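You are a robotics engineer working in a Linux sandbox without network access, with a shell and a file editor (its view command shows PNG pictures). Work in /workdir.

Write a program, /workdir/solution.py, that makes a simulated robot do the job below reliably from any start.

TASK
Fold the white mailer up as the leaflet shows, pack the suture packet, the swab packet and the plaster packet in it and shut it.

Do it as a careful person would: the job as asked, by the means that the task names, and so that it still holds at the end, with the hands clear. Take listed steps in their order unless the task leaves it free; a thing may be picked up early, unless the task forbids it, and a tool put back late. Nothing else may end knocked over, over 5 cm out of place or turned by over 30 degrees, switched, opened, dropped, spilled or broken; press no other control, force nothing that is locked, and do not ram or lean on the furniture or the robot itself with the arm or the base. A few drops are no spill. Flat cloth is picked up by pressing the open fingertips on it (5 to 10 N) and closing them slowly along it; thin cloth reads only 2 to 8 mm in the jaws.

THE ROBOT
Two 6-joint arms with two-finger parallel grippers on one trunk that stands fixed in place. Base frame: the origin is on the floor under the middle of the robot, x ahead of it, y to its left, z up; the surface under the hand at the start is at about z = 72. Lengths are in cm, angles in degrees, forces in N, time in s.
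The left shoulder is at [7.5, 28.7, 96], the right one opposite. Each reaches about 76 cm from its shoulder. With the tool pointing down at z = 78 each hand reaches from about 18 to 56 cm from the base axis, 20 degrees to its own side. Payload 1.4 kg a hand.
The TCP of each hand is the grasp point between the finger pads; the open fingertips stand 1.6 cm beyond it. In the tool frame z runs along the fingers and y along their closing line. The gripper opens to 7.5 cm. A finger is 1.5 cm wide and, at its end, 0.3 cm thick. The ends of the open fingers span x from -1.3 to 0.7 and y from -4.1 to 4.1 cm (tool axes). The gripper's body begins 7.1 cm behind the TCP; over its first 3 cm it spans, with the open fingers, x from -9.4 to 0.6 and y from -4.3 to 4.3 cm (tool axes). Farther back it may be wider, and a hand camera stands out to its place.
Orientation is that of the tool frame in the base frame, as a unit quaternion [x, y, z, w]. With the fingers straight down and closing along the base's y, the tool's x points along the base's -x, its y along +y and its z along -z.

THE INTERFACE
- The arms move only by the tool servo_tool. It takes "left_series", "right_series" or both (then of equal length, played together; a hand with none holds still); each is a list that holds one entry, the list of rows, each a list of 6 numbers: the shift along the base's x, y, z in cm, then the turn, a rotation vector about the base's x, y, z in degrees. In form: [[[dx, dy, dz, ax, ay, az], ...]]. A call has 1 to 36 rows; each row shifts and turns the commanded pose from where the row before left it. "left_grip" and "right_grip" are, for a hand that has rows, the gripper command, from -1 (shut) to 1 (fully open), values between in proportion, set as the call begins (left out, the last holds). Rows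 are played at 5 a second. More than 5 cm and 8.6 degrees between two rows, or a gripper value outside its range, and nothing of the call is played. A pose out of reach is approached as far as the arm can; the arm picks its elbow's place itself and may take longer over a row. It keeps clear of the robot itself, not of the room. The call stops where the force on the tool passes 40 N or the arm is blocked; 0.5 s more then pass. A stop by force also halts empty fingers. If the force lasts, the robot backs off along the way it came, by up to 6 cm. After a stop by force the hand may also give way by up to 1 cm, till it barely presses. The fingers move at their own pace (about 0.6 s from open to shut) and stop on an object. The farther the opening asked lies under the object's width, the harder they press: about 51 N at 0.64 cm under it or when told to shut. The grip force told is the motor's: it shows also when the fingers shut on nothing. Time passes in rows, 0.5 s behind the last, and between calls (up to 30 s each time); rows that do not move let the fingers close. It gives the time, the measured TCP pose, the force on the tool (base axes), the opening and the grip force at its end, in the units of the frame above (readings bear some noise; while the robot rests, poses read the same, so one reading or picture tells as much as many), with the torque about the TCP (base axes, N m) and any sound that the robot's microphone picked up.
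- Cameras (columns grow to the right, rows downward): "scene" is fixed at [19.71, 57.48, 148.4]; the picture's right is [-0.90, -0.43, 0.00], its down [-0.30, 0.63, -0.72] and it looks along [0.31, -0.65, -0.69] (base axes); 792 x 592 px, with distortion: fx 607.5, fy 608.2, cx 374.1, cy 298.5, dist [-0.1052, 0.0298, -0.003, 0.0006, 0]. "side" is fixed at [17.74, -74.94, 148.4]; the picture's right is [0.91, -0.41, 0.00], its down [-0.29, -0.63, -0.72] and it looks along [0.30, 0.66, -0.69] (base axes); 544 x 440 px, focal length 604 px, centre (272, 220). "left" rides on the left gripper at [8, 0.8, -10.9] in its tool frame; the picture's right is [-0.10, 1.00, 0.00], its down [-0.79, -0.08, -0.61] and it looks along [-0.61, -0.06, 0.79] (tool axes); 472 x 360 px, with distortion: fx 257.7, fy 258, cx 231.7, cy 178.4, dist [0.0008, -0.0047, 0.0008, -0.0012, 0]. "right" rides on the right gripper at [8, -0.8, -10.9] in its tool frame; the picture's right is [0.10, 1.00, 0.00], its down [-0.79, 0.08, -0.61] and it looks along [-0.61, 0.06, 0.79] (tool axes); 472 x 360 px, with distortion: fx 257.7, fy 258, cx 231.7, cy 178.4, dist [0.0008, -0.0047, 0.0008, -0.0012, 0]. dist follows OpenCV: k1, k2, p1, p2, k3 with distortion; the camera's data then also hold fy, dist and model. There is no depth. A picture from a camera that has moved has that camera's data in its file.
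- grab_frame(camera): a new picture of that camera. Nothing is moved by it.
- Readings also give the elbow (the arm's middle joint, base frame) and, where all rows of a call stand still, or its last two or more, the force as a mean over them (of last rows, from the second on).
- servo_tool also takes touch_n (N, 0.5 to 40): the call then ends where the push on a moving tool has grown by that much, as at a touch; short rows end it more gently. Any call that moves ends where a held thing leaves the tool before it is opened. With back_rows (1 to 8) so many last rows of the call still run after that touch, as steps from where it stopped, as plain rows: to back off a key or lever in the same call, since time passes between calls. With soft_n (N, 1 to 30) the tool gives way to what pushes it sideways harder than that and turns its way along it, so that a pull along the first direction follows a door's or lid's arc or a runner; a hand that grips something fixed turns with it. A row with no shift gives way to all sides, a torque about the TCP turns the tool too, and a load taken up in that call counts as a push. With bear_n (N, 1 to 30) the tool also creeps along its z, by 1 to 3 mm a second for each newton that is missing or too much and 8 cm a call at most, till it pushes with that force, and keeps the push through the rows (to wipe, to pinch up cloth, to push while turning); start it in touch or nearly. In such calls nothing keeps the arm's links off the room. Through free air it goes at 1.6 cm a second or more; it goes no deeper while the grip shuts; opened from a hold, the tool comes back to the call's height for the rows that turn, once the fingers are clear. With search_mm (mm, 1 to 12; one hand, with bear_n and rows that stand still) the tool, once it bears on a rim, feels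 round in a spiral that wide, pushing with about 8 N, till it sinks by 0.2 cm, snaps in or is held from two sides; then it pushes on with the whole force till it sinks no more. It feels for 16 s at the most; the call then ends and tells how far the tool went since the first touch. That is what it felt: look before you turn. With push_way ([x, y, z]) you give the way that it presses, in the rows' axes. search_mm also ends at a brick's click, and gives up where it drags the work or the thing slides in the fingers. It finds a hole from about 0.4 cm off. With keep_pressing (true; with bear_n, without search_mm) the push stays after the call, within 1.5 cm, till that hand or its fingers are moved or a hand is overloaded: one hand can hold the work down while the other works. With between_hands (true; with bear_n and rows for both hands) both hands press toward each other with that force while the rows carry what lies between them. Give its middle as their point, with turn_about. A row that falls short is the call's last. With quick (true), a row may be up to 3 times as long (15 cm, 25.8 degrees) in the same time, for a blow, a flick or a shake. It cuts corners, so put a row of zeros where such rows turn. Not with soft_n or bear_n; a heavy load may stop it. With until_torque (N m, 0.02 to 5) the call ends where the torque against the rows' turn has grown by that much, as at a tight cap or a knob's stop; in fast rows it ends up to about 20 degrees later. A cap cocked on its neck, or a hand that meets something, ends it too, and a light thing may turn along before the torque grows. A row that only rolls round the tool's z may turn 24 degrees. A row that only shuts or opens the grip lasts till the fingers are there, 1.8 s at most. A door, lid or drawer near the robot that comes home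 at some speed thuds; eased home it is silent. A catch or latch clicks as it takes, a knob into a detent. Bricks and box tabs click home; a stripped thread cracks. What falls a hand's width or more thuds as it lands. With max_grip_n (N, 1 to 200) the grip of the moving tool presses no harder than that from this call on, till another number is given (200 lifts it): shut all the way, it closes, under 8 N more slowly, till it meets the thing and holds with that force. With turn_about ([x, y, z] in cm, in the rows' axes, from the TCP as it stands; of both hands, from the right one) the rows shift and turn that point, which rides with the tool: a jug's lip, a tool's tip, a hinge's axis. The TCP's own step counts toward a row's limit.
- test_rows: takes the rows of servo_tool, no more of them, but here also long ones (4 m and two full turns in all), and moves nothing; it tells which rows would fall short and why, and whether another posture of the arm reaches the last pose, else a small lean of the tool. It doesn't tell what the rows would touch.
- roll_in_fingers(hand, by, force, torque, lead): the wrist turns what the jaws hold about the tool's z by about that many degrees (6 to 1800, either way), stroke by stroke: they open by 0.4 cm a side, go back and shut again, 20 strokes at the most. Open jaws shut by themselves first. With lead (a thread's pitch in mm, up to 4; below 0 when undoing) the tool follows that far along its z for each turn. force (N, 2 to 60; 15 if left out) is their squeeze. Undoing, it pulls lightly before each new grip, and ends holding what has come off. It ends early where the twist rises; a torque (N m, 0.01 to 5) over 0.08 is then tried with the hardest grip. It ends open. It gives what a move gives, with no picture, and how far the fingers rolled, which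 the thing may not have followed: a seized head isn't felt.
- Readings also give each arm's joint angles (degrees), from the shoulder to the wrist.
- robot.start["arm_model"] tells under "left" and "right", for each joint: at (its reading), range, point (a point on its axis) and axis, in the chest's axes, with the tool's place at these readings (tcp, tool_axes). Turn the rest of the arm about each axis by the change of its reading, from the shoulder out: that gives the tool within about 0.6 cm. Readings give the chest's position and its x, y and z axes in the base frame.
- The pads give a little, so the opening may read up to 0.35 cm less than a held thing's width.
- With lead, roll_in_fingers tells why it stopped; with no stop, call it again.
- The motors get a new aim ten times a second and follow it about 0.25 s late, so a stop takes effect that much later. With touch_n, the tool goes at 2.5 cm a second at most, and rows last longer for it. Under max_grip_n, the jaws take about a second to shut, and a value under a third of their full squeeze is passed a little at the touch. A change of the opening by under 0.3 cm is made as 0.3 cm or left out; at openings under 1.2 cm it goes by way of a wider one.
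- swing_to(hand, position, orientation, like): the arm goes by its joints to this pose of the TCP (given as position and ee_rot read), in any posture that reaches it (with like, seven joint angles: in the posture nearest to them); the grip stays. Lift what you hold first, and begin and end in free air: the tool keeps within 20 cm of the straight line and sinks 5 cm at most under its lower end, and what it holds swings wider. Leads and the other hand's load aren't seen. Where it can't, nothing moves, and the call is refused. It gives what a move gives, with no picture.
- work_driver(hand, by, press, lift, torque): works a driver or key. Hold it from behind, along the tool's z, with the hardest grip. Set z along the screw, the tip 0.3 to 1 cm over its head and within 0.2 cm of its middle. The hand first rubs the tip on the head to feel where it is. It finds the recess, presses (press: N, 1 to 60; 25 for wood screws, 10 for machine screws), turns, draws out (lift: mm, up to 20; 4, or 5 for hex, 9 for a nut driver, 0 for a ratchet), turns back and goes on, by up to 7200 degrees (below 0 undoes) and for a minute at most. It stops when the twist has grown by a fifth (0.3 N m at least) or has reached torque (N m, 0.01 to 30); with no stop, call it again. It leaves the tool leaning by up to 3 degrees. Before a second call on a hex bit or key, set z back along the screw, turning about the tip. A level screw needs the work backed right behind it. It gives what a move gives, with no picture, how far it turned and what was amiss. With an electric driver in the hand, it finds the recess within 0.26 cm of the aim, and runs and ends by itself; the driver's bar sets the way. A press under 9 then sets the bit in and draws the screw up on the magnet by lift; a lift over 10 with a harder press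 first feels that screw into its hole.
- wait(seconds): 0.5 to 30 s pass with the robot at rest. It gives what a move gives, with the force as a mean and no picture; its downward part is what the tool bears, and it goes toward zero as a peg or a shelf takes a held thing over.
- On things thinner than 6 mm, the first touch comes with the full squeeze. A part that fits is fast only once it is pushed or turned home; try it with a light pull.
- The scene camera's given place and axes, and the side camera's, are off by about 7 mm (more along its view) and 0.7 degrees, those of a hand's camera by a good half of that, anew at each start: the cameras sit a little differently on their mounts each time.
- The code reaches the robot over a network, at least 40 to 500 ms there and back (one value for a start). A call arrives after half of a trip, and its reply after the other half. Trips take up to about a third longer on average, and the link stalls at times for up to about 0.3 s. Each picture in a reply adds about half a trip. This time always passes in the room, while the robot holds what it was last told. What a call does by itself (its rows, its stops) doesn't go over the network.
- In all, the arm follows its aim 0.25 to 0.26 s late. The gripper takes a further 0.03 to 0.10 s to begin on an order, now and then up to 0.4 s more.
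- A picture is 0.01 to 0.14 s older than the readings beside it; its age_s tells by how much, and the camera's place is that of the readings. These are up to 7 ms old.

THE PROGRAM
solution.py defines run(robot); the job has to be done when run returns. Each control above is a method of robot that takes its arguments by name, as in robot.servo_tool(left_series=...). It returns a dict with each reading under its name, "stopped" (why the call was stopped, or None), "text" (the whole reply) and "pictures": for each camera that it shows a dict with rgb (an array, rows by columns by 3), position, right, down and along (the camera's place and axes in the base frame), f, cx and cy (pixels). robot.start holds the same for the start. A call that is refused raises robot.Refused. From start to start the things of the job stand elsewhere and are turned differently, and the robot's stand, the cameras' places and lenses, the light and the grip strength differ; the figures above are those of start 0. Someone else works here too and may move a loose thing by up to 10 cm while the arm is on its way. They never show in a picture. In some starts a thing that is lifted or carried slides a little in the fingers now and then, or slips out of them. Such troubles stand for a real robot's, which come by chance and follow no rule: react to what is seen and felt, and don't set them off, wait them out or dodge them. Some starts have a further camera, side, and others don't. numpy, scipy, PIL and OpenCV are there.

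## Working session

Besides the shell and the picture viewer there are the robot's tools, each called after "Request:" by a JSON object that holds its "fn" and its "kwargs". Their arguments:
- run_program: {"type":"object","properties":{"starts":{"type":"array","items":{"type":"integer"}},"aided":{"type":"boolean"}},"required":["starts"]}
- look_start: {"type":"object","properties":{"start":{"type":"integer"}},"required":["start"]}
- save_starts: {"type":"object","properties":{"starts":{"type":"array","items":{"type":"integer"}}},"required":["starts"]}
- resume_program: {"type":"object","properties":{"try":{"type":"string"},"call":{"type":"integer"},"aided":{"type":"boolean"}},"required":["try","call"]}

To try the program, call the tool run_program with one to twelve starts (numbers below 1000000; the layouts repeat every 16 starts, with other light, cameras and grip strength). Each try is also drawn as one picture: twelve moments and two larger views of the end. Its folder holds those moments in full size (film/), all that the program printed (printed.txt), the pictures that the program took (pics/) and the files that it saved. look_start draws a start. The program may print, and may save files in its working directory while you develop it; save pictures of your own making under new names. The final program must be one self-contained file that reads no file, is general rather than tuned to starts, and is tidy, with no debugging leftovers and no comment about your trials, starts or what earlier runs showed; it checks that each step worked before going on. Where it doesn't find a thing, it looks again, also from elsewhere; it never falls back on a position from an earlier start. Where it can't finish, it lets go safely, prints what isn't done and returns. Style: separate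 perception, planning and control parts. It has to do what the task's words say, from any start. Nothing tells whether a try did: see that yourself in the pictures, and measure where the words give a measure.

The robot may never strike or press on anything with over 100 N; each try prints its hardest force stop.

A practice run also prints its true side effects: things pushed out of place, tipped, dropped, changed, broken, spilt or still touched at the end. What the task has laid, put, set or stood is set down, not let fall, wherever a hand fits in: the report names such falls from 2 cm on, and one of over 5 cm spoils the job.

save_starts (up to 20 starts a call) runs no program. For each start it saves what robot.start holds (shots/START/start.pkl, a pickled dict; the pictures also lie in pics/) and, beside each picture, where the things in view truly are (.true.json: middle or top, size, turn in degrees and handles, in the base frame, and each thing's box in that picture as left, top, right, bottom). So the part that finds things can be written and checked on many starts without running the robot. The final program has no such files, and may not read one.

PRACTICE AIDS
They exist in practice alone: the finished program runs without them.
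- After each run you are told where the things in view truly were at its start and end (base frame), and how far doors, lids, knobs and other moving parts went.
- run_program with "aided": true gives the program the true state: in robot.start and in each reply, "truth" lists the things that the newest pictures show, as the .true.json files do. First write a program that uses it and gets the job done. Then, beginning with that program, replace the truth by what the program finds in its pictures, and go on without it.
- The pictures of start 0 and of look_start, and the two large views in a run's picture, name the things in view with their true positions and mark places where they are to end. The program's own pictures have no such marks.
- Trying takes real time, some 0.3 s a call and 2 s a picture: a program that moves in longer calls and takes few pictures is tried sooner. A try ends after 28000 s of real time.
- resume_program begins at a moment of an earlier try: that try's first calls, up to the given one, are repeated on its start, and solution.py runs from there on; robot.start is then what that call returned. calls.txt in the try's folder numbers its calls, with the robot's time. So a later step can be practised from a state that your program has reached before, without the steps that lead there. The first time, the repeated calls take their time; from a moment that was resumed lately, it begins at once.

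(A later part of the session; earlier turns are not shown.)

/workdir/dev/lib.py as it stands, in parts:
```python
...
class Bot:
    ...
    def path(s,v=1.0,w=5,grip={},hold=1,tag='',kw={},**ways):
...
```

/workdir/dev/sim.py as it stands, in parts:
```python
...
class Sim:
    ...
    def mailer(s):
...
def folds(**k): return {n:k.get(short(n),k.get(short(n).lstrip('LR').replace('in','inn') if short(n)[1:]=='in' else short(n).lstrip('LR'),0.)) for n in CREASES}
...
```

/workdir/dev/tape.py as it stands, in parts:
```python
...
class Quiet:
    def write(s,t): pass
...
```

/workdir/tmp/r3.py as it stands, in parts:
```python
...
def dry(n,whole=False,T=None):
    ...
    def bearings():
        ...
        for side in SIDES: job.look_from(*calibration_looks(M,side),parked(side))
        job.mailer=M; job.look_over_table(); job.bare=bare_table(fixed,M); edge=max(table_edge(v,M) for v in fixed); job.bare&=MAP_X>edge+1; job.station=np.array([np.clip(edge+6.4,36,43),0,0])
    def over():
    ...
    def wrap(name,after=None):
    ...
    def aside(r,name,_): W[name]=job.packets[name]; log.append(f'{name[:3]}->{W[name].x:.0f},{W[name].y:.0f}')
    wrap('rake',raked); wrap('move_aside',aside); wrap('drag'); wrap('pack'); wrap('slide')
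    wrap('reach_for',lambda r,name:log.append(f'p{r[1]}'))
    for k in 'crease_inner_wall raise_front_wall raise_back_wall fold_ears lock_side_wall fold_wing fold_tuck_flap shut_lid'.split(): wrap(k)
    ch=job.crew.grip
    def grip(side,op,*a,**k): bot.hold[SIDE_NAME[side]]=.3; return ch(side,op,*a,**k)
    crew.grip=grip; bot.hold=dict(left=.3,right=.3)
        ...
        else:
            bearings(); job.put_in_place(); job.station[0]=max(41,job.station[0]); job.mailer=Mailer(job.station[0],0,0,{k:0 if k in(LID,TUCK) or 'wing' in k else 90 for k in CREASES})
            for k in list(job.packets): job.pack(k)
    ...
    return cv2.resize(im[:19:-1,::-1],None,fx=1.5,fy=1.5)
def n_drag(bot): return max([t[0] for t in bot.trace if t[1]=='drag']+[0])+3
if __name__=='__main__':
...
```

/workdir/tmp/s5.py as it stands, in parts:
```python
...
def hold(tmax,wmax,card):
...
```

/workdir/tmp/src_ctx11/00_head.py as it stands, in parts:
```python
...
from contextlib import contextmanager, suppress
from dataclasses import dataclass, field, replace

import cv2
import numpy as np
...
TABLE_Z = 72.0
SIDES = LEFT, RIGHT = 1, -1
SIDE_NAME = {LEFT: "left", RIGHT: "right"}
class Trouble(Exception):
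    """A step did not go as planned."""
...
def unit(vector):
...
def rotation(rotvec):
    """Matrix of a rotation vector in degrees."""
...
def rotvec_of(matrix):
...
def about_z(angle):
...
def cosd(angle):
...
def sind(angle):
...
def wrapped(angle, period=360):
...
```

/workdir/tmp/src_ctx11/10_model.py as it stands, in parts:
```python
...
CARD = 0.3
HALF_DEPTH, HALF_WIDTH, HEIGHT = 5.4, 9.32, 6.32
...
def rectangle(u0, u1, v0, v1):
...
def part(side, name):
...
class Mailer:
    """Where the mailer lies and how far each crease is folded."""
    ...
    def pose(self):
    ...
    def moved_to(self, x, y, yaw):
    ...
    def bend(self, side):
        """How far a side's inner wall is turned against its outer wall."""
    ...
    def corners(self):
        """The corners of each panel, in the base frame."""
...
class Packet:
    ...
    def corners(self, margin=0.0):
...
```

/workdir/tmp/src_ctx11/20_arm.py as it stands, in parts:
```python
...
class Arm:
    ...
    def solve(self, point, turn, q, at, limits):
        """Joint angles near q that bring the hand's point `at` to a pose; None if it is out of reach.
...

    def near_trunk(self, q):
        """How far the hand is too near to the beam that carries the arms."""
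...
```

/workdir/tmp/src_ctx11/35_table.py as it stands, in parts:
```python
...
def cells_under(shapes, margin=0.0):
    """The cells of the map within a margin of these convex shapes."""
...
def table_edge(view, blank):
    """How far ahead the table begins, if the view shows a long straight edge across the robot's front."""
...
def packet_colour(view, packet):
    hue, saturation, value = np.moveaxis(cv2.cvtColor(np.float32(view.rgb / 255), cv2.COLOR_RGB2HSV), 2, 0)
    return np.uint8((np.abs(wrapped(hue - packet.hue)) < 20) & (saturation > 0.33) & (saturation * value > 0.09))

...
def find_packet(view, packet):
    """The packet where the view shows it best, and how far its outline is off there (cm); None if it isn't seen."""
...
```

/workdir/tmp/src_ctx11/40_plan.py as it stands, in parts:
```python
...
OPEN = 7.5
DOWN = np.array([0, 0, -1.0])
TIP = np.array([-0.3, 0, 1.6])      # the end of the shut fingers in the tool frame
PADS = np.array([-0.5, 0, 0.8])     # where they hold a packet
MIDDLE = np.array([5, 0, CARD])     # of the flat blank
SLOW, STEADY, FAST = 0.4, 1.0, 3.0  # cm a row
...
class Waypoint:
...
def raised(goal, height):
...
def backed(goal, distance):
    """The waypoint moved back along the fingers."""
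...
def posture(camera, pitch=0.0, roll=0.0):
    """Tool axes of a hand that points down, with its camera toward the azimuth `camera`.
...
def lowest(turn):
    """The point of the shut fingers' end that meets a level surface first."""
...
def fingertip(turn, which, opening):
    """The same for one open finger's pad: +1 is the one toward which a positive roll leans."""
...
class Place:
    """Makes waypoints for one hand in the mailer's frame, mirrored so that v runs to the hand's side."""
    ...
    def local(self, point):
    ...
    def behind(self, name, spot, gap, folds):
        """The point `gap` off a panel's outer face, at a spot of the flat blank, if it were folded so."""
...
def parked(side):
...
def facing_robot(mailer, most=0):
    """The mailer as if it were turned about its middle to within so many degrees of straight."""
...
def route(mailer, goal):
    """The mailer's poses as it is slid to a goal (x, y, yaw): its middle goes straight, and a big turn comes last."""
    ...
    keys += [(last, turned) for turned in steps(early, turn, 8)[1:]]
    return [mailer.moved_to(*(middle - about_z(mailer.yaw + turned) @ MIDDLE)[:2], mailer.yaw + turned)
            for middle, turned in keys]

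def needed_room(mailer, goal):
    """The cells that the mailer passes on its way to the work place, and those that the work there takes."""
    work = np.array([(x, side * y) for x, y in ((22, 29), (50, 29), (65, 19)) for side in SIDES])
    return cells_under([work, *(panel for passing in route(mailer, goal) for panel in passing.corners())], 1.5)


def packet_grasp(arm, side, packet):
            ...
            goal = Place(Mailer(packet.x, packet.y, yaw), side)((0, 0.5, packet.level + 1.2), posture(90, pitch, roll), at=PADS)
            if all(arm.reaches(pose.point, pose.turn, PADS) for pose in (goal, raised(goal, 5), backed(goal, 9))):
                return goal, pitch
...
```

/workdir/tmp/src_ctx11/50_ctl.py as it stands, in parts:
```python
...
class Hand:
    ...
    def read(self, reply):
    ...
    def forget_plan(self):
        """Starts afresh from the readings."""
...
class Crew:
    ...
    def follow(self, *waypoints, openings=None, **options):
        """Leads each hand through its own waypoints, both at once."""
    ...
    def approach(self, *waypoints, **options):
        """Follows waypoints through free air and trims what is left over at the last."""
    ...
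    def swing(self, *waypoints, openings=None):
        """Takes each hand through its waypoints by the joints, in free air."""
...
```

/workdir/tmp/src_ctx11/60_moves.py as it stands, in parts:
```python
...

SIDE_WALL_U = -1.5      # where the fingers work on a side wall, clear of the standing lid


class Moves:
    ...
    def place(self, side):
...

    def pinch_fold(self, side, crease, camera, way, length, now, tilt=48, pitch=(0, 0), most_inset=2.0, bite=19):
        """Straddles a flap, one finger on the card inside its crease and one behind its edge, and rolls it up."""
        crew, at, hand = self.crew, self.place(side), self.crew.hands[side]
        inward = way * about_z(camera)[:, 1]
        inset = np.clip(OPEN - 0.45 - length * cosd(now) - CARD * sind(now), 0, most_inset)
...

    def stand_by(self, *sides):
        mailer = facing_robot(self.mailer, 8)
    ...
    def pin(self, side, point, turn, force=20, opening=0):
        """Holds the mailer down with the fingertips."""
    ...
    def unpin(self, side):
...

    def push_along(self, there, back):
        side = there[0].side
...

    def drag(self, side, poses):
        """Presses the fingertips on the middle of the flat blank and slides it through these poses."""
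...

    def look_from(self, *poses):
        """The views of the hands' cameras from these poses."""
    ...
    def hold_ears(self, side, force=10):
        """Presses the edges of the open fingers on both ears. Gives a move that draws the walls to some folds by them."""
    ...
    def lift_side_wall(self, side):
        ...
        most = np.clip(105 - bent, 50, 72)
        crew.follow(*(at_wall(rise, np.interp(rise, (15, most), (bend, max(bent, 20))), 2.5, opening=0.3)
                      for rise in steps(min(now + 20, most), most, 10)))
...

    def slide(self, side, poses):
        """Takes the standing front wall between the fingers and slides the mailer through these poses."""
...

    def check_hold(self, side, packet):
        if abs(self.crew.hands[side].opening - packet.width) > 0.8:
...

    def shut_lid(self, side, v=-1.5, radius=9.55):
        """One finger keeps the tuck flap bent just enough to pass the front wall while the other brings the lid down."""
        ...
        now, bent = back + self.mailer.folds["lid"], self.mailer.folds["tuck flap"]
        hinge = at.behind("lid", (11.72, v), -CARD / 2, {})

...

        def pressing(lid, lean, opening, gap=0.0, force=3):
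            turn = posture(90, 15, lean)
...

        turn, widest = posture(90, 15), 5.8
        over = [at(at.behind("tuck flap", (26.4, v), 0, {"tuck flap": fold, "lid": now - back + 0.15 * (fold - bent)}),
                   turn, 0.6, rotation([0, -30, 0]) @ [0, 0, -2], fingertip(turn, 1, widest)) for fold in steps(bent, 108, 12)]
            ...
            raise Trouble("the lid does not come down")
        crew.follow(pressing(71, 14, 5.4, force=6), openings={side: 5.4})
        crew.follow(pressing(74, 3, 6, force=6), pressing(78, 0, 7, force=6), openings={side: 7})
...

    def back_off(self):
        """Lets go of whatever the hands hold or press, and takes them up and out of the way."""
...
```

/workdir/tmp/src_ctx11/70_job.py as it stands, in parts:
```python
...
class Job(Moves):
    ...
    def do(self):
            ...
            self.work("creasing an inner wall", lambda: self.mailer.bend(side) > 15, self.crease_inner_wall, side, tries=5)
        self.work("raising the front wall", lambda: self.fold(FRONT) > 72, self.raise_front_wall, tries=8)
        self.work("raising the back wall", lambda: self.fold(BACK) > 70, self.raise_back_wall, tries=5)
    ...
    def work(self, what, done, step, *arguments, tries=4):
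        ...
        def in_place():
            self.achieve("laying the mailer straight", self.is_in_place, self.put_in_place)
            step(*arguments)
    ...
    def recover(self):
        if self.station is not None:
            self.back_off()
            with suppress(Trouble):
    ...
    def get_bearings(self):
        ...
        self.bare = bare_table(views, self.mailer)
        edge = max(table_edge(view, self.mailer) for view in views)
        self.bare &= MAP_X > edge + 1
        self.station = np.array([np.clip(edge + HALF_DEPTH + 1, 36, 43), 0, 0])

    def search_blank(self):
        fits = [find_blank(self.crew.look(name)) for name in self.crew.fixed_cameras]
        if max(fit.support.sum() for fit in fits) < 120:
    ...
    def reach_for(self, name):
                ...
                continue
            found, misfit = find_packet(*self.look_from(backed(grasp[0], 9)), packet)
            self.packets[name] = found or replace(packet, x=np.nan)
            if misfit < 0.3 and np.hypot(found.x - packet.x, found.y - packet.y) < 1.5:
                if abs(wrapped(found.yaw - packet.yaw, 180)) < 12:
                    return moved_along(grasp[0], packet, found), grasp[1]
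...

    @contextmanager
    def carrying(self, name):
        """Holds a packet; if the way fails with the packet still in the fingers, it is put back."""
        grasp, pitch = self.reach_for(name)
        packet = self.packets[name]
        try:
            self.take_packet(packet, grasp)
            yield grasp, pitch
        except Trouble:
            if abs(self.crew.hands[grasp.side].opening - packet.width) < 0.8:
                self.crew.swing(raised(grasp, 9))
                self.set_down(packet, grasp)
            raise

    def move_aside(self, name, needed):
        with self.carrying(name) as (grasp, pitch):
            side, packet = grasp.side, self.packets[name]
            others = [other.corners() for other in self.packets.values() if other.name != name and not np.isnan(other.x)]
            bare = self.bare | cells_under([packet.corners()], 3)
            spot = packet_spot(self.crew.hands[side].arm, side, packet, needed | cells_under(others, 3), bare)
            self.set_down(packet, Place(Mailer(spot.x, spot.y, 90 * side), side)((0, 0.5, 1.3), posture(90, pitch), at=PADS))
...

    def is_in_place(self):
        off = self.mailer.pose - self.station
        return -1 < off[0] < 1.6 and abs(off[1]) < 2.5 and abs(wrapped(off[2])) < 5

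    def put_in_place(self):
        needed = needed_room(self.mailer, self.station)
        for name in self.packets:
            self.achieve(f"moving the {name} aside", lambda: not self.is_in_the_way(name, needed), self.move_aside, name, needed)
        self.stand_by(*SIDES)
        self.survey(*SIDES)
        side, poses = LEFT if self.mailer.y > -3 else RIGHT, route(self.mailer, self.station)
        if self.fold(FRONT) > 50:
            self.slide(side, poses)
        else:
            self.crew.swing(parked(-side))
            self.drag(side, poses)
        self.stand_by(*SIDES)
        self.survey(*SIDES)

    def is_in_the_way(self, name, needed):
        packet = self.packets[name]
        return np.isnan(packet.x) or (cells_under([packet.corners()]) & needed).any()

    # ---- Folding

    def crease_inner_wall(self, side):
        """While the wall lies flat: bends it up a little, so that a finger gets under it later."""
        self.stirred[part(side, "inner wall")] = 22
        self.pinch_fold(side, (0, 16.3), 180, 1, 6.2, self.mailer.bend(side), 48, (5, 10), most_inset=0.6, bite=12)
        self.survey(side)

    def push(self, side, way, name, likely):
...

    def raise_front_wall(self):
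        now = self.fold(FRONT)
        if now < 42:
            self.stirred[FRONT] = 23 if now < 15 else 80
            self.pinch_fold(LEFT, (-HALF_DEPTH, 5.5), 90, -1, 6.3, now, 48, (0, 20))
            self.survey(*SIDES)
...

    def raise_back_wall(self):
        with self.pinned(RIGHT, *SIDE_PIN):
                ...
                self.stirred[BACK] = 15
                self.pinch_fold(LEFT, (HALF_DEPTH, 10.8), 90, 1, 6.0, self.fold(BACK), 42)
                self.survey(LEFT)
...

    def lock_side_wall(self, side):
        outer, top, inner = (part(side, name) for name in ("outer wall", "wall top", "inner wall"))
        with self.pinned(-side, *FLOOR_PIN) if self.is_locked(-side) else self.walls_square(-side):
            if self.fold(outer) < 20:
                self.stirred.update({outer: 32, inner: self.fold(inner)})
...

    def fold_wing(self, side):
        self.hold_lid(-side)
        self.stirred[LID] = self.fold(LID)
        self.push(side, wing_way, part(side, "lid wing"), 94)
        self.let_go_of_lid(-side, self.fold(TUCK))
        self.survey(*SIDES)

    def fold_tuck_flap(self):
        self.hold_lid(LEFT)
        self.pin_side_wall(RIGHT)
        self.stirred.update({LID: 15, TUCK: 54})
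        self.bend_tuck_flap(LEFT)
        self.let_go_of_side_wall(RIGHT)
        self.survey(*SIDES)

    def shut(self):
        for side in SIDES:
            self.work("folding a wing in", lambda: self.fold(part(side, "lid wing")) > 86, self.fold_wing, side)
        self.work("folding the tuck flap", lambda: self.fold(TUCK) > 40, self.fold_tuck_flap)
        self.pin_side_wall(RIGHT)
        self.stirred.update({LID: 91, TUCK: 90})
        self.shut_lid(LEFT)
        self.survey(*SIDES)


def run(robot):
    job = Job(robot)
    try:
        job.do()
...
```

```bash
cd /workdir; cat > tmp/ed1.py <<'EOF'
import re
def sub(f,a,b,n=1):
    s=open(f).read(); assert s.count(a)>=1,(f,a); assert n==0 or s.count(a)==n,(f,a,s.count(a)); open(f,'w').write(s.replace(a,b))
def between(f,a,b,new):
    s=open(f).read(); i=s.index(a); j=s.index(b,i) if b else len(s); open(f,'w').write(s[:i]+new+s[j:])
EOF
cat > tmp/e_a.py <<'EOF'
from ed1 import *
H,P,M,J,T='src/00_head.py','src/40_plan.py','src/60_moves.py','src/70_job.py','src/35_table.py'
sub(H,"from dataclasses import dataclass, field, replace\n","from dataclasses import dataclass, field, replace\nfrom itertools import product, takewhile\n")
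sub(P,'''    return cells_under([work, *(panel for passing in route(mailer, goal) for panel in passing.corners())], 1.5)
''','''    fingers = np.c_[rectangle(-15, -11, -9, 9), np.zeros(4)] @ about_z(mailer.yaw).T + mailer.origin
    return cells_under([work, fingers, *(panel for passing in route(mailer, goal) for panel in passing.corners())], 1.5)


def reaches(arms, *waypoints):
    return all(arms[goal.side].reaches(goal.point, goal.turn, goal.at) for goal in waypoints)


@dataclass
class Pinch:
    """How a hand straddles a flap, one finger on the card inside its crease and one behind its edge, and rolls it up."""
    side: int
    crease: tuple           # a point (u, v) of it
    camera: float
    inner: int              # which finger stands on the card
    length: float           # of the flap
    tilt: float = 48
    pitch: tuple = (0, 0)   # at first and at last
    most_inset: float = 2.0
    bite: float = 19

    @property
    def inward(self):
        return self.inner * about_z(self.camera)[:, 1]

    def root(self, fold):
        """Where the inner finger stands."""
        inset = np.clip(OPEN - 0.45 - self.length * cosd(fold) - CARD * sind(fold), 0, self.most_inset)
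        return np.array([*self.crease, CARD]) + inset * self.inward

    def waypoint(self, mailer, root, share, opening=OPEN, force=0, pace=STEADY, dip=0):
        turn = posture(self.camera, np.interp(share, (0, 1), self.pitch), self.inner * (share * self.tilt - dip))
        return Place(mailer, self.side)(root, turn, pace, force * DOWN, fingertip(turn, self.inner, opening))


def front_wall_pinch(arms, mailer):
    """A pinch on the front wall that is within reach where the mailer lies, or None."""
    for pitch, v, (camera, inner), side in product((20, 5), (5.5, -5.5), ((90, -1), (270, 1)), SIDES):
        pinch = Pinch(side, (-HALF_DEPTH, v), camera, inner, HEIGHT, pitch=(0, pitch))
        root = pinch.root(mailer.folds["front wall"])
        first = pinch.waypoint(mailer, root, 0, dip=4)
        if first.point[0] < 56 and reaches(arms, first, raised(first, 8), pinch.waypoint(mailer, root, 0.5),
                                           pinch.waypoint(mailer, root, 1, 2)):
            return pinch
    return None


def slide_by_front_wall(arms, mailer, goal):
    """The longest stretch of the route that a hand can go with the standing front wall in its fingers.

    Gives the hand's waypoints and the mailer as it then lies.
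    """
    poses, best = route(mailer, goal), []
    for inward, pitch, v, (camera, way), side in product((0, 20), (15, 0, 30), (4, -4), ((90, 1), (270, -1)), SIDES):
        point = Place(mailer, side).behind("front wall", (-9.6, v), -CARD / 2, {})
        turn = posture(camera, pitch, way * (90 - mailer.folds["front wall"] - inward))
        stretch = [Place(pose, side)(point, turn) for pose in poses]
        if reaches(arms, stretch[len(best)], stretch[0], raised(stretch[0], 9)):
            stretch = list(takewhile(lambda pose: reaches(arms, pose, raised(pose, 9)), stretch))
            best = max(best, stretch, key=len)
        if len(best) == len(poses):
            break
    if len(best) < 2:
        raise Trouble("no hand reaches the front wall")
    return best, poses[len(best) - 1]
''')
sub(P,'''    return [mailer.moved_to(*(middle - about_z(mailer.yaw + turned) @ MIDDLE)[:2], mailer.yaw + turned)
''','''    return [mailer.moved_to(*(middle - about_z(mailer.yaw + turned) @ MIDDLE)[:2], wrapped(mailer.yaw + turned))
''')
between(M,"    def pinch_fold(","    def stand_by(",'''    def pinch_fold(self, pinch, now):
        """Rolls up a flap that is folded by `now`, without pulling on the rest of the blank."""
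        crew, side, root = self.crew, pinch.side, pinch.root(now)
        hand, dip = crew.hands[side], 4 if now < 5 else -1

        def pressing(share, opening, force=24, pace=STEADY, dip=0):
            return pinch.waypoint(self.mailer, root, share, opening, force, pace, dip)

        first = pressing(0, OPEN, 0, SLOW, dip)
        crew.swing(raised(first, 8), openings={side: OPEN})
        crew.approach(raised(first, 1.5))
        crew.follow(first, replace(first, push=24 * DOWN))
        root[:2] = self.place(side).local(hand.point(first.at))[:2]
        crew.follow(pressing(0, OPEN - 0.6, pace=0.1, dip=dip), openings={side: 0},
                    max_grip_n=pinch.bite if now < 5 else 9, rest=3)
        if now < 20:
            crew.follow(pressing(0.5, hand.opening - 0.3), pressing(1, hand.opening - 0.8, 16))
        else:
            for share in (0.17, 0.33, 0.5, 0.67, 0.83, 1, 1, 1, 1, 1):
                narrower = max(hand.opening - 0.9, 0)
                crew.follow(pressing(share, max(hand.opening - 0.5, 0), 24 - 8 * share), openings={side: narrower}, max_grip_n=12)
        for share, force in ((0.9, 5), (0.7, 2), (0.4, 0)):
            wider = min(hand.opening + 2, OPEN)
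            crew.follow(pressing(share, wider, force, 2), openings={side: wider}, max_grip_n=200)
            root += 0.3 * pinch.inward
        crew.follow(raised(pressing(0.2, OPEN, 0), 1.5), raised(pressing(0.1, OPEN, 0, 2), 9), openings={side: OPEN})
        self.stand_by(side)

''')
between(M,"    @contextmanager\n    def pinned(","    def push_along(",'''    @contextmanager
    def holding(self, side, let_go):
        """While one hand holds, the other works. After trouble, that one backs off before the first lets go."""
        try:
            yield
        except Trouble:
            self.back_off(-side)
            raise
        finally:
            let_go(side)

    def pinned(self, side, *how):
        self.pin(side, *how)
        return self.holding(side, self.unpin)

''')
between(M,"    def drag(","    def look_from(",'''    def drag(self, side, shift):
        """Presses the fingertips on the middle of the flat blank and draws it along the table."""
        turn = posture(145)
        self.pin(side, MIDDLE, rotation([0, 0, -side * self.mailer.yaw]) @ turn, 10, OPEN)
        first = Waypoint(side, self.crew.hands[side].point(lowest(turn)), self.crew.hands[side].pose()[1],
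                         9 * DOWN + 3 * unit(shift), lowest(turn), 0.8)
        last = replace(first, point=first.point + shift)
        self.mailer = self.mailer.moved_to(*self.mailer.pose + 0.8 * shift)
        self.crew.follow(first, last, replace(last, push=3 * DOWN))
        self.unpin(side)

''')
between(M,"    def slide(","    def check_hold(",'''    def slide(self, way, arrived):
        """Takes the standing front wall between the fingers and slides the mailer along by it."""
        crew, first, last = self.crew, way[0], way[-1]
        crew.swing(raised(first, 9), openings={first.side: 5})
        crew.approach(replace(backed(first, 4), pace=2), first)
        if not 0.1 < crew.grip(first.side, 0, 25) < 1:
            raise Trouble("the front wall is not between the fingers")
        self.mailer = arrived
        crew.follow(*(raised(goal, 0.2) for goal in way), last)
        crew.grip(first.side, 5, rest=2)
        crew.follow(backed(last, 4), replace(raised(last, 9), pace=FAST))

''')
sub(M,"at_wall(rise, np.interp(rise, (15, most), (bend, max(bent, 20))), 2.5, opening=0.3)","at_wall(rise, min(np.interp(rise, (15, most), (bend, max(bent, 20))), 112 - rise), 2.5, opening=0.3)")
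between(M,"    def back_off(",None,'''    def back_off(self, *sides):
        """Lets go of whatever these hands hold or press, and takes them up and out of the way."""
        for side in sides:
            hand = self.crew.hands[side]
            hand.forget_plan()
            here = Waypoint(side, hand.point(), hand.pose()[1], np.zeros(3), TIP, STEADY)
            clear = backed(here, 4)
            clear = replace(raised(clear, max(TABLE_Z + 14 - clear.point[2], 0)), pace=2)
            opening = min(hand.opening + 2.5, OPEN)
            for goal in (here, backed(here, 4), clear) if here.point[2] < TABLE_Z + 16 else ():
                with suppress(Trouble):
                    self.crew.follow(goal, openings={side: opening}, max_grip_n=200)
        for side in sorted(sides, key=lambda side: -side * self.crew.hands[side].point()[1]):
            with suppress(Trouble):
                self.stand_by(side)
''')
sub(J,"self.back_off()","self.back_off(*SIDES)")
sub(J,'self.is_in_place, self.put_in_place)','self.is_in_place, self.put_in_place, tries=12)')
sub(J,"for view in views)\n        self.bare &=","for view in views if view.joints is not None)\n        self.bare &=")
between(J,"    def is_in_place(","    def is_in_the_way(",'''    def is_in_place(self):
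        off = self.mailer.pose - self.station
        return self.fold(FRONT) > 55 and -1 < off[0] < 1.6 and abs(off[1]) < 2.5 and abs(wrapped(off[2])) < 5

    def put_in_place(self):
        """One step toward the work place: the way is cleared, the front wall raised, and the mailer slid by that."""
        needed = needed_room(self.mailer, self.station)
        in_the_way = [name for name in self.packets if self.is_in_the_way(name, needed)]
        for name in in_the_way:
            self.achieve(f"moving the {name} aside", lambda: not self.is_in_the_way(name, needed), self.move_aside, name, needed)
        if not in_the_way:
            arms = {side: hand.arm for side, hand in self.crew.hands.items()}
            if self.fold(FRONT) > 55:
                way, arrived = slide_by_front_wall(arms, self.mailer, self.station)
                self.make_room_for(way[0].side)
                self.slide(way, arrived)
            elif pinch := front_wall_pinch(arms, self.mailer):
                self.make_room_for(pinch.side)
                self.stirred[FRONT] = 23 if self.fold(FRONT) < 15 else 80
                self.pinch_fold(pinch, self.fold(FRONT))
            else:
                side = LEFT if self.mailer.y > 0 else RIGHT
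                self.make_room_for(side)
                self.drag(side, np.r_[np.clip([40, 0] - facing_robot(self.mailer).pose[:2], -12, 12), 0])
        self.stand_by(*SIDES)
        self.survey(*SIDES)

    def make_room_for(self, side):
        self.crew.swing(parked(-side))

''')
sub(J,"self.pinch_fold(side, (0, 16.3), 180, 1, 6.2, self.mailer.bend(side), 48, (5, 10), most_inset=0.6, bite=12)",
 "self.pinch_fold(Pinch(side, (0, 16.3), 180, 1, 6.2, pitch=(5, 10), most_inset=0.6, bite=12), self.mailer.bend(side))")
between(J,"    def raise_front_wall(","    def raise_back_wall(",'''    def raise_front_wall(self):
        with self.pinned(RIGHT, *SIDE_PIN):
            self.push(LEFT, front_wall_way, FRONT, 80)

''')
sub(J,"self.pinch_fold(LEFT, (HALF_DEPTH, 10.8), 90, 1, 6.0, self.fold(BACK), 42)","self.pinch_fold(Pinch(LEFT, (HALF_DEPTH, 10.8), 90, 1, 6.0, tilt=42), self.fold(BACK))")
sub(J,'self.raise_front_wall, tries=8)','self.raise_front_wall)')
sub(J,'''        self.station = np.array([np.clip(edge + HALF_DEPTH + 1, 36, 43), 0, 0])
''','''        self.station = np.array([np.clip(edge + HALF_DEPTH + 1, 36, 43), 0, 0])
        self.stand_by(*SIDES)
        self.survey(*SIDES)
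''')
between(J,"    @contextmanager\n    def walls_square(","    def lock_side_wall(",'''    @contextmanager
    def walls_square(self, side):
        """A hand holds the front and back walls square by its side's ears."""
        draw, aims = self.hold_ears(side), np.full(2, 90.0)
        with self.holding(side, self.let_go_of_ears):
            for share in (0.33, 0.67):
                draw(aims, share)
            for _ in range(4):
                draw(aims)
                self.stirred.update({FRONT: 88, BACK: 88})
                self.survey(-side)
                short = 88 - np.array([self.fold(FRONT), self.fold(BACK)])
                if np.abs(short).max() < 2.5:
                    break
                aims += np.clip(short, -6, 6)
            else:
                raise Trouble("the walls don't come square")
            yield

''')
sub(J,'''        with self.pinned(-side, *FLOOR_PIN) if self.is_locked(-side) else self.walls_square(-side):
''','''        for other in SIDES:
            if self.fold(part(other, "outer wall")) < 20:
                self.work("folding the ears in", lambda: not self.open_ears(other), self.fold_ears, other)
        with self.pinned(-side, *FLOOR_PIN) if self.is_locked(-side) else self.walls_square(-side):
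''')
between(J,"    def fold_wing(","def run(",'''    def fold_wing(self, side):
        self.hold_lid(-side)
        self.stirred[LID] = self.fold(LID)
        with self.holding(-side, lambda holder: self.let_go_of_lid(holder, self.fold(TUCK))):
            self.push(side, wing_way, part(side, "lid wing"), 94)
        self.survey(*SIDES)

    def fold_tuck_flap(self):
        self.hold_lid(LEFT)
        self.pin_side_wall(RIGHT)
        self.stirred.update({LID: 15, TUCK: 54})
        with self.holding(RIGHT, self.let_go_of_side_wall):
            self.bend_tuck_flap(LEFT)
        self.survey(*SIDES)

    def shut(self):
        for side in SIDES:
            self.work("folding a wing in", lambda: self.fold(part(side, "lid wing")) > 86, self.fold_wing, side)
        self.work("folding the tuck flap", lambda: self.fold(TUCK) > 40, self.fold_tuck_flap)
        self.pin_side_wall(RIGHT)
        self.stirred.update({LID: 91, TUCK: 90})
        with self.holding(RIGHT, self.let_go_of_side_wall):
            self.lower_lid(LEFT)
        self.press_lid_home(LEFT)
        self.survey(*SIDES)


''')
between(M,"    def shut_lid(","        crew, at, hand = self.crew, self.place(side), self.crew.hands[side]\n        back =",'''    def on_lid(self, side, lid, lean, opening, gap=0.0, force=3):
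        """Waypoint of the rear finger on the lid, if that leant by `lid` from the upright."""
        at, turn = self.place(side), posture(90, 15, lean)
        point = at.behind("lid", (17.5, LID_V), gap, {"lid": lid + 90 - self.mailer.folds["back wall"]})
        return at(point, turn, 0.6, force * DOWN, fingertip(turn, -1, opening))

    def lower_lid(self, side, radius=9.55):
        """One finger keeps the tuck flap bent just enough to pass the front wall while the other brings the lid down."""
''')
between(M,"        def pressing(lid, lean, opening, gap=0.0, force=3):","        turn, widest","")
sub(M,'(11.72, v), -CARD','(11.72, LID_V), -CARD'); sub(M,'(26.4, v), 0,','(26.4, LID_V), 0,')
between(M,"        crew.follow(pressing(71, 14","    def back_off(",'''        crew.follow(self.on_lid(side, 71, 14, 5.4, force=6), openings={side: 5.4})
        crew.follow(self.on_lid(side, 74, 3, 6, force=6), self.on_lid(side, 78, 0, 7, force=6), openings={side: 7})

    def press_lid_home(self, side):
        shut = self.on_lid(side, 90, 0, 7)
        self.crew.follow(shut, replace(shut, push=12 * DOWN), rest=3)
        self.crew.follow(shut, self.on_lid(side, 90, 0, 7, 2, 0), replace(self.on_lid(side, 90, 0, 7, 10, 0), pace=2))
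        self.stand_by(side)

''')
sub(M,"clear of the standing lid\n","clear of the standing lid\nLID_V = -1.5            # ... and on the lid\n")
sub(T,"    return np.uint8((np.abs(wrapped(hue - packet.hue)) < 20) & (saturation > 0.33) & (saturation * value > 0.09))",
"""    least = np.interp(value, (0.85, 0.97), (0.33, 0.14))     # strong light washes colours out
    return np.uint8((np.abs(wrapped(hue - packet.hue)) < 20) & (saturation > least) & (saturation * value > 0.09))""")
sub(J,"""            if misfit < 0.3 and np.hypot(found.x - packet.x, found.y - packet.y) < 1.5:
""","""            if found and np.hypot(found.x - packet.x, found.y - packet.y) < (1.5 if misfit < 0.3 else 0.7):
""")
sub(J,"found, misfit = find_packet(*self","found, misfit = find_packet(*self")
EOF
PYTHONPATH=tmp python3 tmp/e_a.py; cat dev/load.py; cat dev/geo.py | head -5
python3 - <<'EOF'
import re
s=open('/workdir/tmp/r3.py').read()
s=s.replace("wrap('drag'); wrap('pack'); wrap('slide')","wrap('drag',lambda r,s,sh:log.append(f'drag{s}')); wrap('pack'); wrap('slide',lambda r,w,a:log.append(f'slide{w[0].side}>{a.yaw:.0f}')); wrap('pinch_fold',lambda r,p,now:log.append(f'pin{p.side},{p.crease[1]},{p.camera},{p.pitch[1]}') if p.crease[0]<0 and now<5 else 0)")
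s=s.replace("fold_tuck_flap shut_lid","fold_tuck_flap lower_lid press_lid_home").replace("bearings(); job.put_in_place();","bearings(); job.stand_by(*SIDES); job.achieve('lay',job.is_in_place,job.put_in_place,tries=12);")
s=s.replace("edge=max(table_edge(v,M) for v in fixed)","edge=[30.5,26.5,26.5,26,21,21,30.5,23,21,30.5,25,35.7,30,26,20.5,28.5][n%16]").replace("t[1]=='drag'","t[1]=='slide'")
s=s.replace("def grip(side,op,*a,**k): bot.hold[SIDE_NAME[side]]=.3;","def grip(side,op,*a,**k): bot.hold[SIDE_NAME[side]]=.3;")
open('/workdir/tmp/r3.py','w').write(s)
EOF
python3 build.py; cd tmp; (timeout 550 python3 r3.py 0 1 2 3 4 5 6 7 > o1.txt 2>&1 &  timeout 550 python3 r3.py 8 9 10 11 12 13 14 15 > o2.txt 2>&1; wait); cat o1.txt o2.txt
```

```text
"""exec the src parts into one namespace for offline tests"""
import glob,sys
sys.path.insert(0,'/workdir/dev')
for _f in sorted(glob.glob('/workdir/src/[0-9]*.py')): exec(compile(open(_f).read(),_f,'exec'),globals())
np.set_printoptions(precision=2,suppress=True,linewidth=200)
def overlay(view,mailer,span=3,k=2):
    im=cv2.resize(view.rgb[:,:,::-1],None,fx=k,fy=k,interpolation=cv2.INTER_CUBIC); o=Outline(view,mailer); off,f=o.match(span)
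    for p,a,b in zip(o.pixels,off,f): cv2.circle(im,tuple(np.int32(((p+.5)*k-.5)*16)),20,(0,200,0) if b and abs(a)<1.3 else (0,0,255),-1,16,4)
    return im
from kin import *
import cv2
from scipy.spatial import ConvexHull
def boxv(x,y,z): return np.array([[a,b,c] for a in x for b in y for c in z],float)
def cyl(a,b,r,n=12):
0 t433 x37 p13 sut->52,34 p13 swa->38,35 drag-1 drag-1 drag1 drag1 drag1 drag1 drag1 drag1 drag1 drag1 drag1 FAIL lay {} box 3 (None, None)
1 t433 x36 p25 sut->56,34 rake swa p13 swa->34,35 drag-1 drag-1 drag-1 drag-1 drag-1 drag-1 drag-1 drag-1 drag-1 drag-1 drag-1 FAIL lay {} box 3 (None, None)
2 t322 x41 p13 pla->36,-34 pin1,5.5,90,20 slide1>0 p13 p13 p13 {} box 0.7 ('fa3', 'lid')
3 t326 x41 p13 swa->56,34 pin1,5.5,90,20 slide1>0 p13 p13 p13 {} box 0.8 ('fa3', 'lid')
4 t433 x36 p13 sut->49,34 p13 swa->36,35 drag-1 drag-1 drag-1 drag1 drag1 drag1 drag1 drag1 drag1 drag1 drag1 FAIL lay {} box 3 (None, None)
5 t315 x41 p13 pla->32,-34 pin1,5.5,90,20 slide1>0 p13 p13 p0 {('reach_for', 'rcam', 'beam'): 1.6} box 0.8 ('fa3', 'lid')
6 t344 x41 p13 sut->48,34 p13 swa->50,44 pin-1,5.5,90,20 slide-1>0 p13 p13 p13 {} box 0.8 ('fa3', 'lid')
7 t339 x41 p0 sut->40,35 p13 swa->54,35 pin-1,5.5,90,20 slide1>0 p13 p13 p13 {} box 0.8 ('fa3', 'lid')
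8 t367 x41 p13 sut->40,34 p13 swa->56,34 drag-1 pin1,5.5,90,20 slide1>0 p13 p13 p13 {} box 0.8 ('fa3', 'lid')
9 t425 x37 p25 swa->56,34 p13 pla->39,-34 drag1 drag1 drag1 drag1 drag1 drag1 drag1 drag1 drag1 drag1 drag1 FAIL lay {} box 3 (None, None)
10 t464 x36 p13 sut->45,34 p13 swa->32,36 p25 pla->56,-34 drag-1 drag-1 drag-1 drag-1 drag-1 drag-1 drag-1 drag-1 drag-1 drag-1 drag-1 FAIL lay {('reach_for', 'lcam', 'beam'): 1.2} box 1.5 ('fb0', 'left lid wing')
11 t439 x42 p13 sut->56,34 p13 swa->44,35 drag-1 drag-1 drag-1 drag-1 drag-1 drag-1 drag-1 drag-1 drag-1 drag-1 drag-1 FAIL lay {} box 0.2 ('fa0', 'left lid wing')
12 t361 x41 p13 sut->40,34 p13 swa->56,34 pin-1,-5.5,270,20 slide-1>22 slide1>0 p13 p13 p13 {} box 0.8 ('fa3', 'lid')
13 t338 x41 p13 sut->47,34 p0 swa->34,35 pin-1,5.5,90,20 slide1>0 p13 p13 p13 {} box 0.8 ('fa3', 'lid')
14 t364 x41 p13 sut->56,34 p13 swa->44,35 pin1,5.5,270,20 slide1>0 p13 p13 p13 {} box 0.8 ('fa3', 'lid')
15 t321 x41 p13 pla->56,-34 pin1,5.5,90,20 slide1>0 p13 p13 p13 {} box 0.8 ('fa3', 'lid')
```

```bash
cd /workdir/tmp; cat > q1.py <<'EOF'
import sys; sys.path.insert(0,'/workdir/dev')
from load import *
from top import *
st=start(0); arms={s:Arm(st,s) for s in SIDES}
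print(arms[1].limits)
def why(arm,g):
    point=g.point+1.2*unit(g.point-arm.points[1]); q=arm.solve(point,g.turn,arm.home,g.at,arm.limits+[[4],[-4]])
    if q is None: return 'X'
    return f"{np.linalg.norm(rotvec_of(g.turn@arm.pose(q)[1].T)):.0f}/{arm.near_trunk(q):.0f}"
for pose in [(36,0,0),(41,0,0),(43,0,0),(44,-10,-6),(39,-19,7),(39,10,-5),(39,-7,1),(41,0,184)]:
    M=Mailer(*pose); print(pose)
    for side,(camera,inner),v,pitch in product(SIDES,((90,-1),),(5.5,-5.5),(20,35)):
        p=Pinch(side,(-5.4,v),camera,inner,HEIGHT,pitch=(0,pitch)); r=p.root(0); f=p.waypoint(M,r,0,dip=4)
        print('  ',side,camera,v,pitch,[why(arms[side],g) for g in(f,raised(f,8),p.waypoint(M,r,.5),p.waypoint(M,r,1,2))],end='')
        if pitch==35: print()
EOF
python3 q1.py
```

```text
[[-148.  -88.    2.  -88.    2. -118.]
 [ 173.  118.  175.   88.  178.  118.]]
(36, 0, 0)
   1 90 5.5 20 ['0/0', '0/0', '0/0', '0/0']   1 90 5.5 35 ['0/0', '0/0', '0/0', '0/0']
   1 90 -5.5 20 ['0/0', '0/0', '0/0', '5/0']   1 90 -5.5 35 ['0/0', '0/0', '0/0', '0/0']
   -1 90 5.5 20 ['0/0', '0/0', '0/0', '0/0']   -1 90 5.5 35 ['0/0', '0/0', '0/0', '0/0']
   -1 90 -5.5 20 ['0/0', '0/0', '0/0', '5/0']   -1 90 -5.5 35 ['0/0', '0/0', '0/0', '0/0']
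(41, 0, 0)
   1 90 5.5 20 ['0/0', '0/0', '0/0', '8/0']   1 90 5.5 35 ['0/0', '0/0', '0/0', '1/0']
   1 90 -5.5 20 ['0/0', '0/0', '0/0', 'X']   1 90 -5.5 35 ['0/0', '0/0', '0/0', '3/0']
   -1 90 5.5 20 ['0/0', '0/0', '0/0', '8/0']   -1 90 5.5 35 ['0/0', '0/0', '0/0', '1/0']
   -1 90 -5.5 20 ['0/0', '0/0', '0/0', 'X']   -1 90 -5.5 35 ['0/0', '0/0', '0/0', '3/0']
(43, 0, 0)
   1 90 5.5 20 ['0/0', '0/0', '0/0', '11/0']   1 90 5.5 35 ['0/0', '0/0', '0/0', '4/0']
   1 90 -5.5 20 ['0/0', '0/0', '2/0', 'X']   1 90 -5.5 35 ['0/0', '0/0', '0/0', '6/0']
   -1 90 5.5 20 ['0/0', '0/0', '0/0', '11/0']   -1 90 5.5 35 ['0/0', '0/0', '0/0', '4/0']
   -1 90 -5.5 20 ['0/0', '0/0', '2/0', 'X']   -1 90 -5.5 35 ['0/0', '0/0', '0/0', '6/0']
(44, -10, -6)
   1 90 5.5 20 ['0/0', '0/0', '4/0', 'X']   1 90 5.5 35 ['0/0', '0/0', '0/0', 'X']
   1 90 -5.5 20 ['6/0', '8/0', 'X', 'X']   1 90 -5.5 35 ['6/0', '8/0', 'X', 'X']
   -1 90 5.5 20 ['0/0', '0/0', '0/0', '8/0']   -1 90 5.5 35 ['0/0', '0/0', '0/0', '2/0']
   -1 90 -5.5 20 ['0/0', '0/0', '0/0', '10/0']   -1 90 -5.5 35 ['0/0', '0/0', '0/0', '2/0']
(39, -19, 7)
   1 90 5.5 20 ['3/0', '5/0', '6/0', 'X']   1 90 5.5 35 ['3/0', '5/0', '0/0', '0/0']
   1 90 -5.5 20 ['X', 'X', 'X', 'X']   1 90 -5.5 35 ['X', 'X', 'X', 'X']
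   -1 90 5.5 20 ['0/0', '0/0', '0/0', '7/0']   -1 90 5.5 35 ['0/0', '0/0', '0/0', '7/0']
   -1 90 -5.5 20 ['0/0', '0/0', '0/0', '5/0']   -1 90 -5.5 35 ['0/0', '0/0', '0/0', '2/0']
(39, 10, -5)
   1 90 5.5 20 ['0/0', '0/0', '0/0', '6/0']   1 90 5.5 35 ['0/0', '0/0', '0/0', '3/0']
   1 90 -5.5 20 ['0/0', '0/0', '0/0', '7/0']   1 90 -5.5 35 ['0/0', '0/0', '0/0', '0/0']
   -1 90 5.5 20 ['0/0', '0/0', '0/0', '6/0']   -1 90 5.5 35 ['0/0', '0/0', '0/0', '0/0']
   -1 90 -5.5 20 ['7/0', '9/0', '11/0', 'X']   -1 90 -5.5 35 ['7/0', '9/0', '5/0', '5/0']
(39, -7, 1)
   1 90 5.5 20 ['0/0', '0/0', '0/0', '7/0']   1 90 5.5 35 ['0/0', '0/0', '0/0', '0/0']
   1 90 -5.5 20 ['0/0', '1/0', '6/0', 'X']   1 90 -5.5 35 ['0/0', '1/0', '0/0', '5/0']
   -1 90 5.5 20 ['0/0', '0/0', '0/0', '4/0']   -1 90 5.5 35 ['0/0', '0/0', '0/0', '0/0']
   -1 90 -5.5 20 ['0/0', '0/0', '0/0', '6/0']   -1 90 -5.5 35 ['0/0', '0/0', '0/0', '0/0']
(41, 0, 184)
   1 90 5.5 20 ['X', 'X', 'X', 'X']   1 90 5.5 35 ['X', 'X', 'X', 'X']
   1 90 -5.5 20 ['6/0', '6/0', 'X', 'X']   1 90 -5.5 35 ['6/0', '6/0', 'X', 'X']
   -1 90 5.5 20 ['X', 'X', 'X', 'X']   -1 90 5.5 35 ['X', 'X', 'X', 'X']
   -1 90 -5.5 20 ['0/0', '0/0', '5/0', '10/0']   -1 90 -5.5 35 ['0/0', '0/0', '9/0', 'X']
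```

```bash
cd /workdir/tmp; cat > q2.py <<'EOF'
from q1 import *
print('----')
for pose in [(51,-15,184),(46,-10,184),(46,0,184),(42,-15,184),(42,-5,184),(38,-10,184),(46,-10,150),(46,-10,-130),(44,-10,-90),(44,10,-90)]:
    M=Mailer(*pose); print(pose)
    for side,(camera,inner),v,pitch in product(SIDES,((90,-1),(270,1)),(5.5,-5.5),(20,5)):
        p=Pinch(side,(-5.4,v),camera,inner,HEIGHT,pitch=(0,pitch)); r=p.root(0); f=p.waypoint(M,r,0,dip=4)
        w=[why(arms[side],g) for g in(f,raised(f,8),p.waypoint(M,r,.5),p.waypoint(M,r,1,2))]
        if 'X' not in w: print('  ',side,camera,v,pitch,*w,end=';')
    print()
EOF
python3 q2.py | sed -n '/----/,$p'
```

```text
----
(51, -15, 184)
   -1 90 -5.5 20 8/0 10/0 0/0 0/0;   -1 90 -5.5 5 8/0 10/0 0/0 0/0;
(46, -10, 184)
   -1 90 5.5 20 5/0 7/0 4/0 8/0;   -1 90 5.5 5 5/0 7/0 1/0 1/0;   -1 90 -5.5 20 0/0 2/0 0/0 0/0;   -1 90 -5.5 5 0/0 2/0 0/0 0/0;   -1 270 -5.5 20 3/0 5/0 0/0 0/0;   -1 270 -5.5 5 3/0 5/0 0/0 0/0;
(46, 0, 184)
   1 90 -5.5 5 5/0 6/0 7/0 7/0;   -1 90 -5.5 20 6/0 8/0 2/0 7/0;   -1 90 -5.5 5 6/0 8/0 0/0 0/0;
(42, -15, 184)
   -1 90 5.5 20 0/0 0/0 1/0 6/0;   -1 90 5.5 5 0/0 0/0 0/0 0/0;   -1 90 -5.5 20 0/0 0/0 0/0 0/0;   -1 90 -5.5 5 0/0 0/0 0/0 0/0;   -1 270 5.5 20 0/0 2/0 0/0 0/0;   -1 270 5.5 5 0/0 2/0 0/0 0/0;   -1 270 -5.5 20 0/0 0/0 0/0 0/0;   -1 270 -5.5 5 0/0 0/0 0/0 0/0;
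(42, -5, 184)
   1 270 -5.5 20 9/0 11/0 0/0 0/0;   1 270 -5.5 5 9/0 11/0 0/0 0/0;   -1 90 5.5 5 6/0 7/0 8/0 7/0;   -1 90 -5.5 20 0/0 0/0 0/0 5/0;   -1 90 -5.5 5 0/0 0/0 0/0 0/0;   -1 270 -5.5 20 0/0 2/0 0/0 0/0;   -1 270 -5.5 5 0/0 2/0 0/0 0/0;
(38, -10, 184)
   1 270 -5.5 20 9/0 11/0 0/0 0/0;   1 270 -5.5 5 9/0 11/0 0/0 0/0;   -1 90 5.5 5 2/0 2/0 6/0 6/0;   -1 90 -5.5 20 0/0 0/0 0/0 2/0;   -1 90 -5.5 5 0/0 0/0 0/0 0/0;   -1 270 5.5 20 0/0 0/0 0/0 0/0;   -1 270 5.5 5 0/0 0/0 0/0 0/0;   -1 270 -5.5 20 0/0 0/0 0/0 0/0;   -1 270 -5.5 5 0/0 0/0 0/0 0/0;
(46, -10, 150)
   -1 270 -5.5 20 0/0 0/0 0/0 0/0;   -1 270 -5.5 5 0/0 0/0 0/0 0/0;
(46, -10, -130)
   1 270 -5.5 20 6/0 8/0 0/0 0/0;   1 270 -5.5 5 6/0 8/0 4/0 7/0;   -1 90 5.5 20 3/0 5/0 0/0 0/0;   -1 90 5.5 5 3/0 5/0 0/0 0/0;   -1 270 5.5 20 0/0 1/0 0/0 0/0;   -1 270 5.5 5 0/0 1/0 0/0 0/0;   -1 270 -5.5 20 5/0 7/0 5/0 9/0;   -1 270 -5.5 5 5/0 7/0 2/0 1/0;
(44, -10, -90)
   -1 90 5.5 20 0/0 0/0 0/0 0/0;   -1 90 5.5 5 0/0 0/0 0/0 0/0;   -1 90 -5.5 20 9/0 11/0 0/0 0/0;   -1 90 -5.5 5 9/0 11/0 0/0 0/0;
(44, 10, -90)
   1 270 5.5 20 0/0 0/0 0/0 0/0;   1 270 5.5 5 0/0 0/0 0/0 11/0;   1 270 -5.5 20 0/0 0/0 0/0 0/0;   1 270 -5.5 5 0/0 0/0 0/0 0/0;
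```

```bash
cd /workdir; cat > tmp/e_b.py <<'EOF'
from ed1 import *
A,P,M,J='src/20_arm.py','src/40_plan.py','src/60_moves.py','src/70_job.py'
between(A,"    def reaches(","    def near_trunk(",'''    def shortfall(self, goal):
        """By how much the hand has to lean off a waypoint to get there with some reach to spare; inf if it can't."""
        point = goal.point + 1.2 * unit(goal.point - self.points[1])
        q = self.solve(point, goal.turn, self.home, goal.at, self.limits + [[4], [-4]])
        return np.inf if q is None or self.near_trunk(q) else np.linalg.norm(rotvec_of(goal.turn @ self.pose(q)[1].T))

    def reaches(self, *waypoints, slack=1):
        return all(self.shortfall(goal) < slack for goal in waypoints)

''')
between(P,"def reaches(arms","@dataclass\nclass Pinch","")
between(P,"def front_wall_pinch(","def slide_by_front_wall(",'''def front_wall_pinch(arms, mailer):
    """The pinch on the front wall that is in easiest reach where the mailer lies, or None."""
    def strain(pinch):
        root, shortfall = pinch.root(mailer.folds["front wall"]), arms[pinch.side].shortfall
        first = pinch.waypoint(mailer, root, 0, dip=4)
        return max(3, 1.5 * shortfall(first), shortfall(raised(first, 8)), shortfall(pinch.waypoint(mailer, root, 1, 2)))

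    best = min((Pinch(side, (-HALF_DEPTH, v), camera, inner, HEIGHT, pitch=(0, pitch))
                for pitch, v, (camera, inner), side in product((20, 30, 5), (5.5, -5.5), ((90, -1), (270, 1)), SIDES)), key=strain)
    return best if strain(best) < 9 else None


''')
sub(P,"if reaches(arms, stretch[len(best)], stretch[0], raised(stretch[0], 9)):","if arms[side].reaches(stretch[len(best)], stretch[0], slack=3):")
sub(P,"lambda pose: reaches(arms, pose, raised(pose, 9))","lambda pose: arms[side].reaches(pose, raised(pose, 8), slack=4)")
sub(P,"if all(arm.reaches(pose.point, pose.turn, PADS) for pose in (goal, raised(goal, 5), backed(goal, 9))):","if arm.reaches(goal, raised(goal, 5), backed(goal, 9)):")
sub(M,"crew.swing(raised(first, 9), openings={first.side: 5})","crew.swing(raised(first, 8), openings={first.side: 5})")
sub(M,"replace(raised(last, 9), pace=FAST)","replace(raised(last, 8), pace=FAST)")
sub(J,"np.r_[np.clip([40, 0] - facing_robot(self.mailer).pose[:2], -12, 12), 0])","np.r_[[self.station[0] - 4, 8 * side] - facing_robot(self.mailer).pose[:2], 0])")
EOF
PYTHONPATH=tmp python3 tmp/e_b.py; python3 build.py; cd tmp; (timeout 550 python3 r3.py 0 1 2 3 4 5 6 7 > o1.txt 2>&1 &  timeout 550 python3 r3.py 8 9 10 11 12 13 14 15 > o2.txt 2>&1; wait); cat o1.txt o2.txt
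```

```text
0 t351 x41 p13 sut->52,34 p13 swa->38,35 pin-1,5.5,90,30 slide1>0 p13 p13 p13 {} box 0.8 ('fa3', 'lid')
1 t358 x41 p25 sut->56,34 rake swa p13 swa->34,35 pin-1,-5.5,90,30 slide1>0 p13 p13 p13 {} box 0.8 ('fa3', 'lid')
2 t322 x41 p13 pla->36,-34 pin1,5.5,90,20 slide1>0 p13 p13 p13 {} box 0.7 ('fa3', 'lid')
3 t326 x41 p13 swa->56,34 pin1,5.5,90,20 slide1>0 p13 p13 p13 {} box 0.8 ('fa3', 'lid')
4 t415 x41 p13 sut->49,34 p13 swa->36,35 drag-1 pin-1,-5.5,90,20 slide1>-24 slide1>0 p13 p13 p13 {} box 0.8 ('fa3', 'lid')
5 t315 x41 p13 pla->32,-34 pin1,5.5,90,20 slide1>0 p13 p13 p0 {('reach_for', 'rcam', 'beam'): 1.6} box 0.8 ('fa3', 'lid')
6 t344 x41 p13 sut->48,34 p13 swa->50,44 pin-1,5.5,90,20 slide1>0 p13 p13 p13 {} box 0.8 ('fa3', 'lid')
7 t339 x41 p0 sut->40,35 p13 swa->54,35 pin-1,5.5,90,20 slide1>0 p13 p13 p13 {} box 0.8 ('fa3', 'lid')
8 t340 x41 p13 sut->40,34 p13 swa->56,34 pin1,5.5,90,30 slide1>0 p13 p13 p13 {('pinch_fold', 'j5', 'fa2'): 1.7} box 0.8 ('fa3', 'lid')
9 t332 x41 p25 swa->56,34 p13 pla->39,-34 pin-1,5.5,90,30 slide1>0 p13 p13 p13 {} box 0.8 ('fa3', 'lid')
10 t356 x41 p13 sut->45,34 p13 swa->32,36 p25 pla->56,-34 pin1,5.5,90,30 slide1>0 p13 p0 p13 {('reach_for', 'lcam', 'beam'): 1.2} box 0.9 ('fa3', 'lid')
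11 t339 x42 p13 sut->56,34 p13 swa->44,35 pin-1,-5.5,90,30 slide1>0 p13 p13 p13 {} box 0.8 ('fa3', 'lid')
12 t361 x41 p13 sut->40,34 p13 swa->56,34 pin-1,-5.5,270,20 slide-1>22 slide1>0 p13 p13 p13 {} box 0.8 ('fa3', 'lid')
13 t338 x41 p13 sut->47,34 p0 swa->34,35 pin-1,5.5,90,20 slide1>0 p13 p13 p13 {} box 0.8 ('fa3', 'lid')
14 t364 x41 p13 sut->56,34 p13 swa->44,35 pin1,5.5,270,20 slide1>0 p13 p13 p13 {} box 0.8 ('fa3', 'lid')
15 t321 x41 p13 pla->56,-34 pin1,5.5,90,20 slide1>0 p13 p13 p13 {} box 0.8 ('fa3', 'lid')
```

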